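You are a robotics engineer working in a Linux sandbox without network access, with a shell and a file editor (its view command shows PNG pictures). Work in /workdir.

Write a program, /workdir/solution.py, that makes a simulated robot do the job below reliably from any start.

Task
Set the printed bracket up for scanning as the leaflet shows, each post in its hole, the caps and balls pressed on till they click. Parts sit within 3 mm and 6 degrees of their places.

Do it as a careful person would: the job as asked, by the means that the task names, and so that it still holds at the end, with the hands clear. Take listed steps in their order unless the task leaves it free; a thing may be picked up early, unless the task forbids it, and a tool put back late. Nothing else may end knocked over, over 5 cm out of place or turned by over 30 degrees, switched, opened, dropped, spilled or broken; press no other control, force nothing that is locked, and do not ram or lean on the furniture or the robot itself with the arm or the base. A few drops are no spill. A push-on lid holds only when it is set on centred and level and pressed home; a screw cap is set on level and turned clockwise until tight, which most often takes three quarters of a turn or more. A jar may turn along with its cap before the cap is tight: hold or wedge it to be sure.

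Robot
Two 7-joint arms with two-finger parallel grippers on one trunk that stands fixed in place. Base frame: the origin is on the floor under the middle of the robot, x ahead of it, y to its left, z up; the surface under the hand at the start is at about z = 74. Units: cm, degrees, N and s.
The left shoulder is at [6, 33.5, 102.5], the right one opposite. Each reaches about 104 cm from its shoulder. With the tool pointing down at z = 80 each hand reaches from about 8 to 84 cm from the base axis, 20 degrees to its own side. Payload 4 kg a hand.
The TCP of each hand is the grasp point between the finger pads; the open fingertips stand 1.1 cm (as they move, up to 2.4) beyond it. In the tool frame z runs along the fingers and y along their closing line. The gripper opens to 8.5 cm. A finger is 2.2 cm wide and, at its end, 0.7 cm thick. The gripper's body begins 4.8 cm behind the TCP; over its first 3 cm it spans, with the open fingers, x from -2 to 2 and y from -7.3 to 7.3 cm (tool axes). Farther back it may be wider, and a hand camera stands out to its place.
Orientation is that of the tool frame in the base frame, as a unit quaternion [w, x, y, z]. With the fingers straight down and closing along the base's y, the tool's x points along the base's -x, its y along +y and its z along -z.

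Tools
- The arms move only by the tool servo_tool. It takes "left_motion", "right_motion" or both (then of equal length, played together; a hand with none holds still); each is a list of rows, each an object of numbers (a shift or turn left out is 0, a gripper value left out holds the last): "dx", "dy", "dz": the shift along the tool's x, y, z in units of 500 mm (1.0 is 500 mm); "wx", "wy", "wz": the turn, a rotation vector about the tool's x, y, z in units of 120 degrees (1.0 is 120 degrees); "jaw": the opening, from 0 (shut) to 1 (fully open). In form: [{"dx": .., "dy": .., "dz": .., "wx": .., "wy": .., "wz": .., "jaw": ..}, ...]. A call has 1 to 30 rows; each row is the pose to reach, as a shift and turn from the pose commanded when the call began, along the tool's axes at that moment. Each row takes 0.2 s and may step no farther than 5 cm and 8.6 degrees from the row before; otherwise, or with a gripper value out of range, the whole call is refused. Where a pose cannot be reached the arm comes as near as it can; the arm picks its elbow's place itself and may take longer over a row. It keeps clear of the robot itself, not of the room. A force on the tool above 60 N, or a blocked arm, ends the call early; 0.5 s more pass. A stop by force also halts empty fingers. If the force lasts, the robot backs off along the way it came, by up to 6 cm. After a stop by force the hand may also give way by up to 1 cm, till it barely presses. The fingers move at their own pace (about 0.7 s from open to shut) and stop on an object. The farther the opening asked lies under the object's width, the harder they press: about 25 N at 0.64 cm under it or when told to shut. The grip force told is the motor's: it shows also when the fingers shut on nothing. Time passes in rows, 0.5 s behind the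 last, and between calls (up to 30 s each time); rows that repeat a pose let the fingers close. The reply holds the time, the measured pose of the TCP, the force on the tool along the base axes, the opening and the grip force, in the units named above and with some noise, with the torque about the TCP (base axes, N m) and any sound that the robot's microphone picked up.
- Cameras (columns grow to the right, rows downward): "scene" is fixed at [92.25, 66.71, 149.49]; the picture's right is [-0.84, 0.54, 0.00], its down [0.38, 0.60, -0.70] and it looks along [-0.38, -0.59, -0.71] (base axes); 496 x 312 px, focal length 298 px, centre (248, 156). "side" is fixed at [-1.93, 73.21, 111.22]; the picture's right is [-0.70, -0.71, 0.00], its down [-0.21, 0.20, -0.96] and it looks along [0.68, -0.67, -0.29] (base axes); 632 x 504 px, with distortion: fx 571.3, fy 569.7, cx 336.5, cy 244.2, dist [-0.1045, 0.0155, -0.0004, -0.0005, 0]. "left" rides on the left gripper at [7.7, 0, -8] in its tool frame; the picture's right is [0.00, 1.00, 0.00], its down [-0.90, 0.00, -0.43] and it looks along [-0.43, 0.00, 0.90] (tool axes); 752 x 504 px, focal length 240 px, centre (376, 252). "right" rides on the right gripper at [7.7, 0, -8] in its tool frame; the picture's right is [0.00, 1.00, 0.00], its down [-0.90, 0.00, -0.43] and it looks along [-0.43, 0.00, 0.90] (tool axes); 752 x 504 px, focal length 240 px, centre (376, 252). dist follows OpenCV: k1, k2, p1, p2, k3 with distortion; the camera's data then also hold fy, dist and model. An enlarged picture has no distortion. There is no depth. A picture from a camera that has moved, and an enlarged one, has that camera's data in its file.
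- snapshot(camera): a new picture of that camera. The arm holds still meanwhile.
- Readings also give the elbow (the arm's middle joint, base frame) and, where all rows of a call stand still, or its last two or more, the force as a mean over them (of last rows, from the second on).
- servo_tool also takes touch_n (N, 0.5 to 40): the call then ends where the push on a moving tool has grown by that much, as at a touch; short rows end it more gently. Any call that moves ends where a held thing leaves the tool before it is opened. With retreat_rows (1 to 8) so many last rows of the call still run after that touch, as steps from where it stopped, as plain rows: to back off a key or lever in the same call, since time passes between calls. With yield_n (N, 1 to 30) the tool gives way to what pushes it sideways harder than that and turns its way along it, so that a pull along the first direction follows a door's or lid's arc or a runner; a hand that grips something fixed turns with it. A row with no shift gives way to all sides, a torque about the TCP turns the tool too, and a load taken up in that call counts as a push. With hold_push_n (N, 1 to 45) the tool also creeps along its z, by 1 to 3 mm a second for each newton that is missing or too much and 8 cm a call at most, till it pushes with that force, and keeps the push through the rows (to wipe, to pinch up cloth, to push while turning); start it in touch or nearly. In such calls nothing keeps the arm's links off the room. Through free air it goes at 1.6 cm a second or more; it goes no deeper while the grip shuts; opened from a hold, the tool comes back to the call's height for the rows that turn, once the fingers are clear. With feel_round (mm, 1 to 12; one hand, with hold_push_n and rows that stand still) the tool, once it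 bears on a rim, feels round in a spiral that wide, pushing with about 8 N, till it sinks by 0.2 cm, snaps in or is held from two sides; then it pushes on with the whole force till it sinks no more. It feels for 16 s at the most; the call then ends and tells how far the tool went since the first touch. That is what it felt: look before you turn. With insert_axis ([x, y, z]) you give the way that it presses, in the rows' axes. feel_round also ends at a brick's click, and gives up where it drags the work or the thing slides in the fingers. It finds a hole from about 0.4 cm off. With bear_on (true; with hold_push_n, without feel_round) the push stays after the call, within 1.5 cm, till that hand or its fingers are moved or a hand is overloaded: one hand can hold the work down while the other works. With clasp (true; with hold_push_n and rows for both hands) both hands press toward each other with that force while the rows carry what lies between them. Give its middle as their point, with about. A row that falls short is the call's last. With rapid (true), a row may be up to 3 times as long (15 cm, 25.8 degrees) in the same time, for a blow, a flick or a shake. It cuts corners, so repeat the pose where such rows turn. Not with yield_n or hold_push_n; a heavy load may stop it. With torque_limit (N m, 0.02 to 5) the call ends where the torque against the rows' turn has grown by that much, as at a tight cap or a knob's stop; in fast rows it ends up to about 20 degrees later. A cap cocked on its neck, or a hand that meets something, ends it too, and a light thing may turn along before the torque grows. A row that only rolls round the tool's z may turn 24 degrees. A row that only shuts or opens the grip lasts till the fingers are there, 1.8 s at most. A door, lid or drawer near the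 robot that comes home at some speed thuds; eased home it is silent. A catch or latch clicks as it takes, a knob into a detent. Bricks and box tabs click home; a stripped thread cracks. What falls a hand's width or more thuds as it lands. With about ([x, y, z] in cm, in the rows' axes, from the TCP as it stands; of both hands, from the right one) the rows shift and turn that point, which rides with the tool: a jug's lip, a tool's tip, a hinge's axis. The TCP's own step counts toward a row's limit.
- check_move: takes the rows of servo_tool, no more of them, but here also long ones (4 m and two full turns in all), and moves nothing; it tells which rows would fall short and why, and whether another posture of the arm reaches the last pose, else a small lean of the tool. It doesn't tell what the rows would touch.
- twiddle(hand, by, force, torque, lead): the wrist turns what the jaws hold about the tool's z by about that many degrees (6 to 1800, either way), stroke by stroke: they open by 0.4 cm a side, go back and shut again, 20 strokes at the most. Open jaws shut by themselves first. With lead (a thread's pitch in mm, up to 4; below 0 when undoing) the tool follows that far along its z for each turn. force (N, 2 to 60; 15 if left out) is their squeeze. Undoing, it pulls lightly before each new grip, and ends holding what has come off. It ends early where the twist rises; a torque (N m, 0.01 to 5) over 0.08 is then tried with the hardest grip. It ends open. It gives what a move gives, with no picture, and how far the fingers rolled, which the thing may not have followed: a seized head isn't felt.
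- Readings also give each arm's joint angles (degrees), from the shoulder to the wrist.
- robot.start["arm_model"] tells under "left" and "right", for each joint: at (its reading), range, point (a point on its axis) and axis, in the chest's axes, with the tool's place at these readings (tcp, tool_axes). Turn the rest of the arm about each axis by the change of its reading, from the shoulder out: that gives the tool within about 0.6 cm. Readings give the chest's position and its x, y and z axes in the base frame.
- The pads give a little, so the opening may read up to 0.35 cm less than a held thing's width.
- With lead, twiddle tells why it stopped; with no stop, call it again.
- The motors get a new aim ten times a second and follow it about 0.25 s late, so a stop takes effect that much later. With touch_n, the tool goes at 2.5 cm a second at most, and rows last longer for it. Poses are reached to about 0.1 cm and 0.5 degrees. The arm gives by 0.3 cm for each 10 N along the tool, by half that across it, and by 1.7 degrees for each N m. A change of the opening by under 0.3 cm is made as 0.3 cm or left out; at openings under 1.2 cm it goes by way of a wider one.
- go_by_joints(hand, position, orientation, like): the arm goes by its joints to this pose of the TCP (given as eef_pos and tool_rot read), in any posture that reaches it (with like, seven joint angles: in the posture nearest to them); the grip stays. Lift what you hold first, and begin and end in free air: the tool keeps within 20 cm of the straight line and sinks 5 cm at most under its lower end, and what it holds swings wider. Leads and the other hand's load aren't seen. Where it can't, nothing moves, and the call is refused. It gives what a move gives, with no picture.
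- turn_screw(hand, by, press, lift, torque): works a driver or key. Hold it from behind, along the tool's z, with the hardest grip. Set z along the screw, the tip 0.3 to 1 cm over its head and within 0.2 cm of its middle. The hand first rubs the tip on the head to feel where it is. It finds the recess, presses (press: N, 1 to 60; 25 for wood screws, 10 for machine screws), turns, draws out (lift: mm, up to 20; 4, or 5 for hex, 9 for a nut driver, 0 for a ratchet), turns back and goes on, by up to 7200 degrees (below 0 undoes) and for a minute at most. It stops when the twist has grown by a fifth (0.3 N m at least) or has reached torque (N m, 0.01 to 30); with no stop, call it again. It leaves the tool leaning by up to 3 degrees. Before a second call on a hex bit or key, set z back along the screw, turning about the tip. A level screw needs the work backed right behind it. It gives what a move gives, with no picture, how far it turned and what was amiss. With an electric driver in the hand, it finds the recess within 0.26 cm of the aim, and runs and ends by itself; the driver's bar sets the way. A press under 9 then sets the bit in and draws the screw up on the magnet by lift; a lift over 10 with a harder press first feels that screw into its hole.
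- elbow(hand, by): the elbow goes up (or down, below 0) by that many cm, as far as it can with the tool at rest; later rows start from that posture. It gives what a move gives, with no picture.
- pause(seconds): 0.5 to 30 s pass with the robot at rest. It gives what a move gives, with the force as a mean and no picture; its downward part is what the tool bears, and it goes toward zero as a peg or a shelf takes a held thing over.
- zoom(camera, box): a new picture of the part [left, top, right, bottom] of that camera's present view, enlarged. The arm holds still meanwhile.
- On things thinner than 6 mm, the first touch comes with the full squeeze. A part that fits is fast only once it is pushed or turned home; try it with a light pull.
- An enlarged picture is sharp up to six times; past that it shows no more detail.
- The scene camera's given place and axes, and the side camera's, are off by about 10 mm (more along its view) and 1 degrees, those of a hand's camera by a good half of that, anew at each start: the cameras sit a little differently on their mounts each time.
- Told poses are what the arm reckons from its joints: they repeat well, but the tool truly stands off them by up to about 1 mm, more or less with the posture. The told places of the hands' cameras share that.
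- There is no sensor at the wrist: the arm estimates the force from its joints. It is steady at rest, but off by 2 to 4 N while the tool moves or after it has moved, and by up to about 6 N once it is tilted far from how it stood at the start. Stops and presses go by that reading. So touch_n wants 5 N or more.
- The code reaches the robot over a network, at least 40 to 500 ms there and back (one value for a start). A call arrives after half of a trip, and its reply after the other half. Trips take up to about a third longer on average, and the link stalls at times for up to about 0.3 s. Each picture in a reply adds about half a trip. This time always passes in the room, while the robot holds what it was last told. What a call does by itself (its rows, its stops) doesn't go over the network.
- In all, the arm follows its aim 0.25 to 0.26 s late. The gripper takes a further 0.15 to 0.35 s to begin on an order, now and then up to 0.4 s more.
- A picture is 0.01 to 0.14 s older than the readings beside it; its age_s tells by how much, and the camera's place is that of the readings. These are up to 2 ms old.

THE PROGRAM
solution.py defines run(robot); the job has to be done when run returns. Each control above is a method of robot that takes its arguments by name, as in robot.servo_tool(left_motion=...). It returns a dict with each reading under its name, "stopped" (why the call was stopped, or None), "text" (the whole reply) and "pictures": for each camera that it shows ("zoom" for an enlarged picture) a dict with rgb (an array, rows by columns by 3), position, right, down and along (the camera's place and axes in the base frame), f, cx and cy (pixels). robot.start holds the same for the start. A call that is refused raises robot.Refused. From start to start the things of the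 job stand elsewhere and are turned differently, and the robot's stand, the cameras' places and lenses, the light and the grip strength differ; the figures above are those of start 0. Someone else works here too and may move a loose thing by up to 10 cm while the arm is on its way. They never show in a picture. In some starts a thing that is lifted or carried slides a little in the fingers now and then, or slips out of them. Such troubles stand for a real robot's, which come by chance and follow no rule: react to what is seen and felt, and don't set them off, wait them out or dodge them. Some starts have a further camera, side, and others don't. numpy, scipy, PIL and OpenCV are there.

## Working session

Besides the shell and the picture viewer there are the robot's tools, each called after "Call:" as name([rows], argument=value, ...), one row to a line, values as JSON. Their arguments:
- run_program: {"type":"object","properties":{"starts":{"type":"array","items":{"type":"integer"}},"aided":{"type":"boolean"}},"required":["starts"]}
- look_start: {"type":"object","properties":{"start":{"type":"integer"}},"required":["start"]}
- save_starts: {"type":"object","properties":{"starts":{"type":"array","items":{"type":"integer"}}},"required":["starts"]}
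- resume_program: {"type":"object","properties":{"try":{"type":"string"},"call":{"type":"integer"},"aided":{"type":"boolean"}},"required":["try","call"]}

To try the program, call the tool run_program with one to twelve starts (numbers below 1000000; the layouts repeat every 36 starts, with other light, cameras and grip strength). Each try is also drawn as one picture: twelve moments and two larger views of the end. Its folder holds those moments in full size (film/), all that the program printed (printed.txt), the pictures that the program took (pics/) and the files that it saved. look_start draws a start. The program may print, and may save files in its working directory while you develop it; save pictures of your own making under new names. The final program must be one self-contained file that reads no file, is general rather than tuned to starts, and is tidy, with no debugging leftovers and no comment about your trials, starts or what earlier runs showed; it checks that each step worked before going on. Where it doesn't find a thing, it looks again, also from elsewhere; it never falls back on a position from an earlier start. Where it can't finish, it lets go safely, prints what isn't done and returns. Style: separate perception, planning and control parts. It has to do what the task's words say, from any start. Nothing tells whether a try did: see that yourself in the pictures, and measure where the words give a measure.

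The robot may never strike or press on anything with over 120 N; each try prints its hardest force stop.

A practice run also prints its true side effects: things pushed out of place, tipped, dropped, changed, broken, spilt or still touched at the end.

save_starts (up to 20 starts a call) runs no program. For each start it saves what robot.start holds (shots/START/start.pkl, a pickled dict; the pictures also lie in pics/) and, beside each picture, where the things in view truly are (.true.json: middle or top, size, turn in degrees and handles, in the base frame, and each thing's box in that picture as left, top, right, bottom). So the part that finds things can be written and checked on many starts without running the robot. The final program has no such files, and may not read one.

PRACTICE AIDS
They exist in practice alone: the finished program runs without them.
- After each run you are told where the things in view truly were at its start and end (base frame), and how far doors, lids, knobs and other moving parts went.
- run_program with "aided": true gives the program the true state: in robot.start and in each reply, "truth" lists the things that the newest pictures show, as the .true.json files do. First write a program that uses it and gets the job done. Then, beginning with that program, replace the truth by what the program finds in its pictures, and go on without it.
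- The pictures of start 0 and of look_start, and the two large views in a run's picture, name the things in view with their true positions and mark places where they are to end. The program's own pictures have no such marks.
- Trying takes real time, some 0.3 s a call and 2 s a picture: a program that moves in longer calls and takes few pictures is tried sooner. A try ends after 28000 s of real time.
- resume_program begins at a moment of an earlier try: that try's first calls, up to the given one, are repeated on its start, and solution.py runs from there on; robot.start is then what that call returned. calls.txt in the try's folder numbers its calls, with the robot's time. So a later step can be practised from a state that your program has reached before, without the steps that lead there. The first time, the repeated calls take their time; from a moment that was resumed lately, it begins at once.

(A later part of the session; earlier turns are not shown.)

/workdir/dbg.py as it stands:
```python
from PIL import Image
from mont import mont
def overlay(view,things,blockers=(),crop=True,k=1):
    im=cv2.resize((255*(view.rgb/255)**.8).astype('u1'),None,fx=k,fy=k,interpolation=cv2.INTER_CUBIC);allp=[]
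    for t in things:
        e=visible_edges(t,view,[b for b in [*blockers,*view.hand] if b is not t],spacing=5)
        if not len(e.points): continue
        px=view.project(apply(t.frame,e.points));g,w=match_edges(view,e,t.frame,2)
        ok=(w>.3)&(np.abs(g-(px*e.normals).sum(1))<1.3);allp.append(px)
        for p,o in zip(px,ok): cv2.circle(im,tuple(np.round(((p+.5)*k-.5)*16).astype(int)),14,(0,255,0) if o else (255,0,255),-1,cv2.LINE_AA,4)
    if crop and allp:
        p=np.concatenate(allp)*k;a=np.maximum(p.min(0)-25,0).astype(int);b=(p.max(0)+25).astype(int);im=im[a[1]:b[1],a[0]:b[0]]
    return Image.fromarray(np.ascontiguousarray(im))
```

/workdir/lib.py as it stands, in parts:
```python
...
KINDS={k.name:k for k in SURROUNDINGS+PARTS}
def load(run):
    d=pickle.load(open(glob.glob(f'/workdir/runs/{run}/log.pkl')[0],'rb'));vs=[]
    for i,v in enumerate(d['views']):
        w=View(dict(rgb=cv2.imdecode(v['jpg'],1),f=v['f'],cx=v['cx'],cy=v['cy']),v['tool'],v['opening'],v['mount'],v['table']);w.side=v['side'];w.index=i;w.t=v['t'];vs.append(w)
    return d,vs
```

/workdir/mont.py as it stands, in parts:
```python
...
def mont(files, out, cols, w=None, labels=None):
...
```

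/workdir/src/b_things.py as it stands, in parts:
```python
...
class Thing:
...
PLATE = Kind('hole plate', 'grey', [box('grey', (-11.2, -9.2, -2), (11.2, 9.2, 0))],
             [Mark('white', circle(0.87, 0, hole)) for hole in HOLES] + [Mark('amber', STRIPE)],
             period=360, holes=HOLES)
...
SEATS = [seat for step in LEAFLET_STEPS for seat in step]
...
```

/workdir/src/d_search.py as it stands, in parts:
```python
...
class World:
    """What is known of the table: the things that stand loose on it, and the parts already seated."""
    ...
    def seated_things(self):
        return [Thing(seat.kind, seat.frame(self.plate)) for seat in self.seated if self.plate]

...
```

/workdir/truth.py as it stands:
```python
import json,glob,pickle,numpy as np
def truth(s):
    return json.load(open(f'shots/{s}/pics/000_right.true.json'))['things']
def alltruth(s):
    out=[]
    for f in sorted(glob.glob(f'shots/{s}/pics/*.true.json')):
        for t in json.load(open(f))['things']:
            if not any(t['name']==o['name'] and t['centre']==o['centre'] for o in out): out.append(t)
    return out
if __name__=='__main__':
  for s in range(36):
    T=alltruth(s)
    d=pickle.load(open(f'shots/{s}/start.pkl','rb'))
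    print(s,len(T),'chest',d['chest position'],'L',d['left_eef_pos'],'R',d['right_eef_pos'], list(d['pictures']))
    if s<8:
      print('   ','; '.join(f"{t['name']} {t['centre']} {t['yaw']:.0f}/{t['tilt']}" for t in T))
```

```bash
cd /workdir; cut -c1-210 runs/009_start0/log.txt | sed -n '24,200p'
```

```text
  view 11 r f240
  found leaflet[83.8 -4.  78.4]/0 wide rack[54.5 25.1 75.8]/0 long rack[17.2 -2.6 75.8]/0 bracket[83.3 35.4 74.8]/0 strap[ 69.8 -22.2  74.5]/0 rest post[43.1 19.6 76.1]/0 rest post[87.3 21.6 76.1]/0 rest post[6
SEAT 0 rest post real 142
    t104 r n14  at[ 38.14 -52.13 102.  ] e[ 0.14 -0.13  0.  ] r0.3 w8.52 g0.1 F[0.4, 0.6, 0.2]
    t109 l n20  at[68.61 47.14 84.85] e[-0.08  0.14 -0.1 ] r0.3 w4.03 g0.0 F[1.0, 0.2, -1.3]
  view 12 l f240
  refind rest post [68.69 47.   76.11] [-0.   -0.03 -0.  ] rot[0. 0. 0.] merit0.76
  view 13 l f1442
  refind rest post [68.69 46.96 76.1 ] [-0.02 -0.01 -0.01] rot[0. 0. 0.] merit0.87
    t112 l n3  at[68.71 46.97 82.82] e[ 0.04  0.02 -0.03] r0.3 w4.03 g0.0 F[-0.4, 1.2, -0.6]
    t114 l n4 {'touch_n': 8.0} at[68.72 46.96 77.95] e[0.05 0.01 0.01] r0.5 w4.03 g0.1 F[0.3, 1.8, 0.4]
  view 14 l f983
  refind rest post [68.67 46.95 76.09] [0.02 0.   0.01] rot[0. 0. 0.] merit0.83
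    t116 l n4  at[68.73 46.96 77.99] e[0.01 0.   0.04] r0.0 w2.21 g24.8 F[0.2, 1.7, 0.7]
    t118 l n4  at[68.68 46.97 80.98] e[-0.05  0.01 -0.01] r0.0 w2.21 g24.7 F[0.4, 1.9, -2.6]
    t124 l n27  at[60.93  3.1  81.98] e[-0.15 -0.02  0.  ] r0.4 w2.21 g24.8 F[1.7, 0.4, -1.1]
  view 15 l f240
  refind hole plate [62.91 -1.23 75.99] [-0.04 -0.21  0.01] rot[-0.    0.   -0.04] merit0.47
  view 16 l f675
  in hand rest post [-0.   -0.03  0.01] rot[-0.47  0.11  0.14] sup0.78
  plate [0.02 0.21 0.  ] rot[-0.01  0.05 -0.04] sup0.99
    t126 l n3  at[61.04  3.18 80.48] e[0.03 0.06 0.07] r0.3 w2.21 g24.6 F[0.0, 0.9, -0.3]
  view 17 l f692
  in hand rest post [-0. -0.  0.] rot[-0.06  0.07  0.08] sup0.83
  plate [0.02 0.25 0.03] rot[ 0.02  0.01 -0.01] sup0.98
    t128 l n2  at[61.03  3.18 80.44] e[ 0.02  0.02 -0.  ] r0.3 w2.21 g25.6 F[0.1, 0.8, -0.3]
    t130 l n8 {'touch_n': 10} at[61.03  3.15 78.81] e[ 0.02 -0.01  0.27] r0.2 w2.21 g24.5 F[-2.0, 3.1, 5.1]
  view 18 l f727
  in hand rest post [-0.    0.    0.01] rot[-0.04  0.26 -0.09] sup0.73
  plate [0.03 0.24 0.02] rot[ 0.04  0.01 -0.01] sup0.98
    t133 l n4  at[61.03  3.15 78.81] e[0. 0. 0.] r0.0 w3.07 g0.0 F[-0.2, 1.4, 0.5]
    t135 l n6  at[61.01  3.17 85.53] e[-0.02  0.02 -0.28] r0.0 w3.07 g0.0 F[-0.4, 1.4, -1.3]
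  view 19 l f1190
SEAT 1 rest post real 222
    t140 l n19  at[43.3  19.48 85.08] e[-0.04 -0.05 -0.02] r0.4 w3.96 g0.0 F[-0.1, 0.6, -1.3]
  view 20 l f240
  refind rest post [43.12 19.59 76.1 ] [-0.07  0.01 -0.  ] rot[0. 0. 0.] merit0.75
  view 21 l f1442
  refind rest post [43.05 19.6  76.1 ] [0.02 0.   0.02] rot[0. 0. 0.] merit0.83
    t142 l n3  at[43.29 19.53 83.03] e[ 0.01 -0.01 -0.05] r0.3 w3.96 g0.1 F[1.4, 0.0, -0.1]
    t145 l n4 {'touch_n': 8.0} at[43.22 19.55 78.08] e[-0.06  0.01 -0.04] r0.4 w3.96 g0.0 F[1.1, -0.4, -0.7]
  view 22 l f927
  refind rest post [43.07 19.6  76.12] [ 0.02 -0.02 -0.  ] rot[0. 0. 0.] merit0.75
    t147 l n4  at[43.23 19.54 78.11] e[ 0.01 -0.01  0.03] r0.2 w2.21 g24.3 F[1.3, -0.6, -0.7]
    t148 l n4  at[43.2  19.52 81.11] e[-0.03 -0.02  0.  ] r0.1 w2.21 g24.5 F[1.7, 1.6, 0.0]
    t154 l n24  at[60.39 -5.65 82.18] e[-0.03 -0.03  0.08] r0.4 w2.21 g25.1 F[-0.7, 0.7, -1.2]
  view 23 l f240
  refind hole plate [62.86 -1.44 76.  ] [ 0.02  0.23 -0.  ] rot[ 0.   -0.    0.03] merit0.64
  view 24 l f646
  in hand rest post [-0.   -0.03 -0.01] rot[ 0.05  0.14 -0.07] sup0.78
  plate [ 0.   -0.01  0.02] rot[ 0.09  0.08 -0.05] sup0.98
    t157 l n3  at[60.45 -5.35 80.45] e[ 0.04  0.04 -0.05] r0.3 w2.21 g24.6 F[1.0, 0.1, -0.8]
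  view 25 l f666
  in hand rest post [-0. -0.  0.] rot[0.01 0.1  0.04] sup0.74
  plate [0.05 0.   0.02] rot[ 0.03  0.03 -0.  ] sup0.99
    t158 l n2  at[60.43 -5.37 80.56] e[-0.02  0.01  0.06] r0.5 w2.21 g24.7 F[0.8, 0.1, -0.8]
    t160 l n8 {'touch_n': 10} at[60.44 -5.39 79.81] e[-0.01 -0.01  1.21] r0.2 w2.21 g24.8 F[0.3, 1.5, -0.5] stopped in row 6 (left hand): the force on the tool changed by as much as was asked; the commanded pos
    t169 l n3 {'hold_push_n': 12, 'feel_round': 3} at[60.3  -5.36 78.88] e[-0.14  0.03 -0.93] r2.4 w2.21 g24.2 F[2.2, 2.4, 0.2] the left tool went since the first touch: [-0.16, 0.03, -0.02] stopped in row 3 (l
  view 26 l f709
  in hand rest post [-0.03 -0.   -0.02] rot[-1.01  0.6   0.82] sup0.24
  plate [0.04 0.03 0.02] rot[ 0.05 -0.02 -0.11] sup0.97
    t172 l n4  at[60.3  -5.37 78.89] e[ 0.   -0.01  0.01] r0.0 w3.07 g0.1 F[2.2, 2.4, -0.2]
    t174 l n6  at[60.31 -5.41 85.92] e[ 0.01 -0.04  0.03] r0.0 w3.07 g0.1 F[0.0, 0.7, -1.0]
  view 27 l f1150
SEAT 2 rest post real 304
    t192 l n75  at[86.81 22.06 85.17] e[ 0.01 -0.03  0.  ] r0.2 w3.96 g0.0 F[-0.1, 0.5, -0.8]
  view 28 l f240
  refind rest post [87.26 21.63 76.1 ] [ 0.06 -0.04 -0.  ] rot[0. 0. 0.] merit0.84
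  found long stem[ 63.  -69.9  74.8]/93 missing []
  view 29 l f1289
  refind rest post [87.31 21.59 76.1 ] [-0.02  0.    0.02] rot[0. 0. 0.] merit0.89
    t194 l n3  at[86.88 22.03 83.13] e[ 0.04 -0.02 -0.04] r0.2 w3.96 g0.1 F[-1.1, -0.3, -0.8]
    t197 l n4 {'touch_n': 8.0} at[86.82 22.01 78.23] e[-0.02 -0.04  0.04] r0.2 w3.96 g0.1 F[-0.2, -1.4, -0.6]
  view 30 l f863
  refind rest post [87.29 21.59 76.12] [ 0.02 -0.    0.01] rot[0. 0. 0.] merit0.59
    t199 l n4  at[86.81 22.06 78.24] e[-0.01  0.05  0.01] r0.0 w2.16 g24.8 F[-0.2, -1.5, -0.9]
    t200 l n4  at[86.82 22.02 81.28] e[ 0.01 -0.04  0.04] r0.0 w2.16 g24.5 F[0.7, -1.0, -1.9]
    t218 l n77  at[68.68 -2.04 82.22] e[0.03 0.02 0.01] r0.4 w2.16 g25.7 F[-0.1, 0.1, -1.1]
  view 31 l f240
  refind hole plate [62.88 -1.21 76.  ] [0.02 0.01 0.04] rot[ 0.   -0.   -0.03] merit0.59
  view 32 l f562
  in hand rest post [ 0.02 -0.03  0.01] rot[-0.23  0.1   0.6 ] sup0.53
  plate [ 0.02  0.01 -0.02] rot[ 0.05  0.04 -0.02] sup0.99
    t220 l n3  at[68.61 -1.97 80.59] e[-0.05  0.04 -0.05] r0.2 w2.16 g24.5 F[-0.3, 1.1, -0.2]
  view 33 l f613
  in hand rest post [-0.    0.    0.01] rot[-0.01 -0.28  0.07] sup0.67
  plate [-0.01  0.02 -0.03] rot[ 0.06  0.05 -0.02] sup0.98
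    t221 l n2  at[68.69 -2.1  80.69] e[ 0.06 -0.11  0.06] r0.1 w2.16 g24.5 F[1.5, 0.0, 1.0]
    t224 l n8 {'touch_n': 10} at[68.66 -1.99 79.06] e[0.03 0.   0.33] r0.2 w2.16 g23.6 F[1.9, 0.2, 4.3]
  view 34 l f675
  in hand rest post [-0.01  0.    0.01] rot[ 0.03  0.52 -0.09] sup0.67
  plate [0.02 0.02 0.  ] rot[ 0.11 -0.01 -0.14] sup0.94
    t226 l n4  at[68.55 -1.94 78.76] e[-0.11  0.05 -0.3 ] r0.0 w3.05 g0.1 F[0.5, 0.0, -0.4]
    t228 l n6  at[68.65 -1.95 85.72] e[ 0.1  -0.01 -0.04] r0.2 w3.07 g0.1 F[1.4, 0.2, -1.8]
  view 35 l f958
SEAT 3 clamp post real 401
    t232 l n15  at[69.07 32.37 84.97] e[-0.14  0.05 -0.04] r0.3 w3.55 g0.0 F[0.5, 0.5, -0.8]
  view 36 l f240
  refind clamp post [69.21 32.32 76.5 ] [ 0.01 -0.05 -0.  ] rot[0. 0. 0.] merit0.86
  view 37 l f1429
  refind clamp post [69.22 32.27 76.5 ] [-0.02  0.    0.01] rot[0. 0. 0.] merit0.89
    t234 l n3  at[69.28 32.24 83.05] e[ 0.08 -0.04  0.08] r0.4 w3.55 g0.1 F[0.2, 0.2, -1.2]
    t237 l n4 {'touch_n': 8.0} at[69.14 32.26 77.94] e[-0.06 -0.02 -0.08] r0.2 w3.55 g0.0 F[0.7, 1.0, -1.9]
  view 38 l f746
  refind clamp post [69.2  32.28 76.51] [ 0.04 -0.03  0.02] rot[0. 0. 0.] merit0.91
    t239 l n4  at[69.16 32.27 77.99] e[0.02 0.01 0.05] r0.1 w1.75 g24.8 F[0.4, 1.1, -1.5]
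    t241 l n4  at[69.19 32.27 81.03] e[0.03 0.   0.04] r0.0 w1.75 g24.4 F[1.5, 0.7, -1.0]
    t246 l n20  at[65.32  2.83 81.88] e[ 0.03 -0.01 -0.11] r0.2 w1.75 g24.9 F[-0.7, 1.5, -1.3]
  view 39 l f240
  refind hole plate [62.9  -1.19 76.04] [-0.02  0.03 -0.02] rot[-0.    0.    0.01] merit0.59
  view 40 l f563
  in hand clamp post [-0.03 -0.05  0.03] rot[-0.04  0.33 -0.18] sup0.84
  plate [-0.02 -0.01 -0.05] rot[-0.04  0.03 -0.02] sup0.98
    t248 l n3  at[65.18  2.78 80.39] e[-0.06 -0.02  0.04] r0.0 w1.75 g24.9 F[0.7, 1.3, -0.6]
  view 41 l f574
  in hand clamp post [-0.01 -0.    0.02] rot[ 0.03  0.08 -0.17] sup0.84
  plate [-0.02  0.    0.  ] rot[-0.01  0.02 -0.02] sup0.99
    t249 l n2  at[65.25  2.87 80.38] e[-0.    0.07 -0.04] r0.1 w1.75 g24.6 F[0.3, 0.2, -0.2]
    t251 l n8 {'touch_n': 10} at[65.29  2.78 78.8 ] e[ 0.04 -0.02  0.28] r0.3 w1.75 g24.9 F[-2.0, 1.7, 3.2]
  view 42 l f594
  in hand clamp post [-0.01 -0.    0.  ] rot[ 0.04 -0.03 -0.19] sup0.76
  plate [-0.01 -0.   -0.01] rot[-0.02  0.04 -0.  ] sup0.92
    t254 l n4  at[65.29  2.78 78.8 ] e[0. 0. 0.] r0.2 w2.69 g0.1 F[-1.1, 1.0, 0.1]
    t256 l n6  at[65.31  2.76 85.59] e[ 0.02 -0.02 -0.21] r0.0 w2.69 g0.0 F[-0.3, 0.6, -2.0]
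  view 43 l f1057
SEAT 4 clamp post real 458
    t259 l n11  at[ 58.48   6.44 101.94] e[-0.04  0.13 -0.06] r0.0 w2.69 g0.1 F[0.6, 0.1, -1.2]
    t264 l n2  at[ 38.09  52.01 101.98] e[ 0.09  0.01 -0.02] r0.5 w2.69 g0.1 F[-0.8, 0.7, -1.4]
    t265 l n2  at[ 37.95  51.96 102.1 ] e[-0.05 -0.04  0.1 ] r0.3 w2.69 g0.0 F[1.2, 2.2, -1.2]
    BY JOINTS left [ 38.  52. 102.] [-27.9  10.5   3.7  99.7  -0.8  70.   31.6]
    t274 r n32  at[39.86  6.26 84.9 ] e[-0.05 -0.02 -0.11] r0.3 w3.6 g0.1 F[0.2, -0.5, 0.1]
  view 44 r f240
  refind clamp post [39.91  6.28 76.5 ] [ 0.05 -0.05 -0.  ] rot[0. 0. 0.] merit0.86
  view 45 r f1430
  refind clamp post [39.96  6.23 76.5 ] [ 0.01 -0.01  0.03] rot[0. 0. 0.] merit0.88
    t276 r n3  at[39.91  6.23 82.93] e[-0.06  0.02  0.03] r0.2 w3.6 g0.0 F[0.7, 0.0, -0.4]
    t279 r n4 {'touch_n': 8.0} at[39.93  6.2  78.03] e[-0.04 -0.01 -0.01] r0.2 w3.6 g0.0 F[-0.3, 1.0, -1.9]
  view 46 r f763
  refind clamp post [39.97  6.21 76.53] [-0.02  0.01  0.02] rot[0. 0. 0.] merit0.92
    t281 r n4  at[39.98  6.15 78.  ] e[ 0.05 -0.05 -0.03] r0.0 w1.75 g24.8 F[-0.3, 0.6, -1.7]
    t282 r n4  at[40.04  6.16 81.04] e[0.06 0.01 0.04] r0.0 w1.75 g24.9 F[-0.2, 0.1, -1.3]
    t288 r n27  at[64.77 -5.35 81.87] e[ 0.01  0.08 -0.1 ] r0.2 w1.75 g24.7 F[-0.8, 0.1, 0.1]
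  view 47 r f240
  refind hole plate [62.88 -1.16 76.02] [ 0.03 -0.12 -0.02] rot[ 0.   -0.    0.06] merit0.62
  view 48 r f570
  in hand clamp post [-0.    0.02  0.03] rot[-0.1   0.36 -0.03] sup0.73
  plate [-0.01  0.   -0.02] rot[0.02 0.   0.03] sup0.98
    t291 r n3  at[64.81 -5.62 80.42] e[ 0.01 -0.09  0.06] r0.2 w1.75 g24.8 F[0.3, -1.2, -1.4]
  view 49 r f577
  in hand clamp post [-0.01  0.    0.01] rot[-0.02  0.13 -0.09] sup0.17
  plate [ 0.01 -0.01 -0.01] rot[0.01 0.02 0.05] sup0.97
    t292 r n2  at[64.81 -5.47 80.3 ] e[-0.02  0.06 -0.08] r0.6 w1.75 g25.0 F[0.1, -1.4, -2.4]
    t294 r n8 {'touch_n': 10} at[64.83 -5.49 78.79] e[-0.    0.04  0.31] r0.2 w1.75 g24.1 F[-1.6, -1.3, 1.0]
  view 50 r f600
  in hand clamp post [-0.02  0.02  0.  ] rot[-0.42 -0.26 -0.09] sup0.48
  plate [-0.02  0.   -0.02] rot[0.03 0.04 0.04] sup0.91
    t296 r n4  at[64.85 -5.51 78.49] e[ 0.02 -0.02 -0.3 ] r0.0 w2.69 g0.0 F[0.5, 0.9, -2.1]
    t298 r n6  at[64.87 -5.56 85.51] e[ 0.02 -0.05  0.02] r0.1 w2.69 g0.0 F[0.7, 0.7, -1.2]
  view 51 r f1063
SEAT 5 bracket real 535
    t305 r n26  at[ 38.07 -52.07 101.99] e[ 0.07 -0.07 -0.01] r0.3 w2.69 g0.0 F[-0.1, 1.5, -1.2]
    t306 l n2  at[ 37.97  51.99 101.97] e[ 0.01  0.02 -0.03] r0.0 w5.81 g0.1 F[0.8, 1.4, -1.8]
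    t313 l n7  at[82.96 35.24 93.96] e[-0.04  0.03 -0.04] r0.2 w5.76 g0.2 F[-0.6, 0.1, 0.1]
    t315 l n6  at[82.93 35.19 84.79] e[-0.07 -0.02  0.03] r0.6 w5.81 g0.0 F[0.8, -0.5, -0.6]
    BY JOINTS left [83.   35.21 84.76] [  3.2  63.    2.1  41.2  10.3  59.5 -36.9]
  view 52 l f240
  refind bracket [83.33 35.4  74.8 ] [-0.01  0.   -0.  ] rot[0.   0.   0.11] merit0.93
  view 53 l f747
  refind bracket [83.32 35.4  74.8 ] [ 0.    0.   -0.02] rot[ 0.  0. -0.] merit0.92
    t316 l n3  at[83.07 35.21 82.81] e[ 0.08 -0.    0.02] r0.2 w5.76 g0.1 F[-0.7, 0.8, -0.8]
    t319 l n4 {'touch_n': 8.0} at[83.   35.22 77.72] e[ 0.01  0.01 -0.02] r0.3 w5.76 g0.2 F[0.0, 0.6, -0.6]
  view 54 l f493
  refind bracket [83.32 35.41 74.77] GONE merit0.00
```

View /workdir/runs/009_start0/film.png

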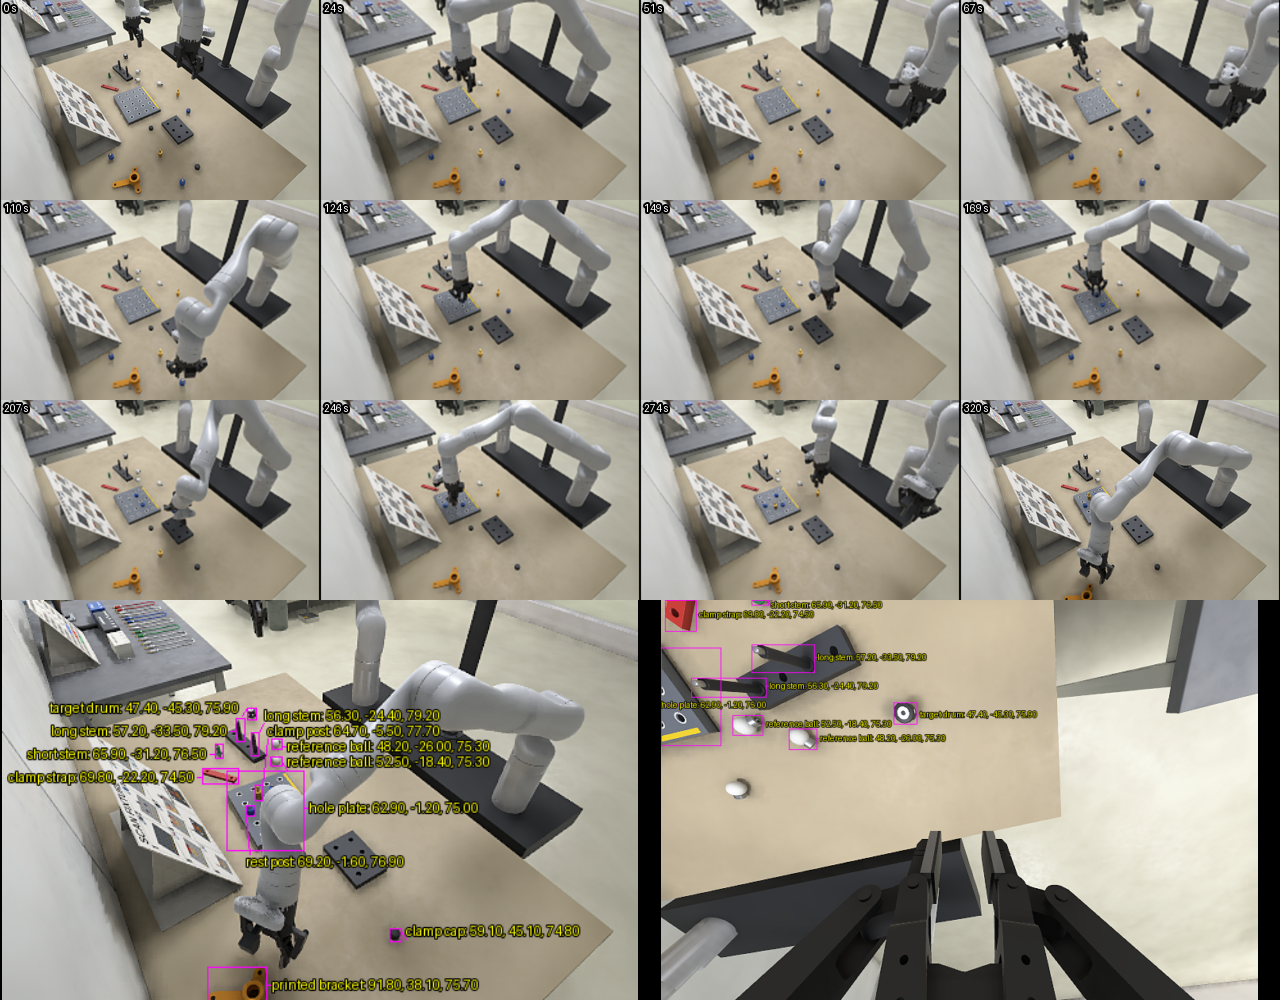

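```bash
cd /workdir; grep -n "stopped in" runs/009_start0/log.txt | cut -c100-900; sed -n 25,26p runs/009_start0/log.txt | cut -c200-900; cat >> lib.py <<'EOF'
def mk(t): return t and Thing(KINDS[t[0]],t[1])
def world_at(d,i):
    l,s=d['views'][i]['world'];return World([mk(t) for t in l],[SEATS[k] for k in s])
def show(run,idx,out='v/a.png',cols=3,w=500,raw=False):
    d,vs=load(run);ims=[]
    for i in idx:
        th=[mk(e[3] or e[2]) for e in d['events'] if e[1]==i];W=world_at(d,i)
        ims.append(overlay(vs[i],[] if raw else th,[t for t in th if t.kind is not PLATE]+W.seated_things(),crop=False))
    mont(ims,out,cols,w,labels=list(idx))
EOF
sed -i 's/\[0\],.rb.));vs=\[\]/[0],"rb"));vs=[]/' lib.py
python - <<'EOF'
exec(open('/workdir/lib.py').read())
show('009_start0',[23,24,25,26,27,49],w=620,cols=2)
EOF
```

```text
 1.5, -0.5] stopped in row 6 (left hand): the force on the tool changed by as much as was asked; the commanded pose now lies on the row's line, as far along as the tool got
.4 w2.21 g24.2 F[2.2, 2.4, 0.2] the left tool went since the first touch: [-0.16, 0.03, -0.02] stopped in row 3 (left hand): it sank and bears again, or is held from two sides; the commanded pose is now the measured one
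rest post[68.7 47.  76.1]/0 short stem[ 65.9 -31.2  76.9]/0 clamp post[39.9  6.3 76.5]/0 clamp post[69.2 32.3 76.5]/0 long stem[ 86.4 -71.   79.4]/0 target drum[ 47.4 -45.3  76. ]/0 cap[59.1 45.2 74.8]/0 cap[64.7 17.4 74.8]/0 ball[ 52.5 -18.   75.4]/76 ball[43.2 -8.  75.4]/76 ball[ 48.6 -25.8  75.4]/76 missing ['long stem']
```

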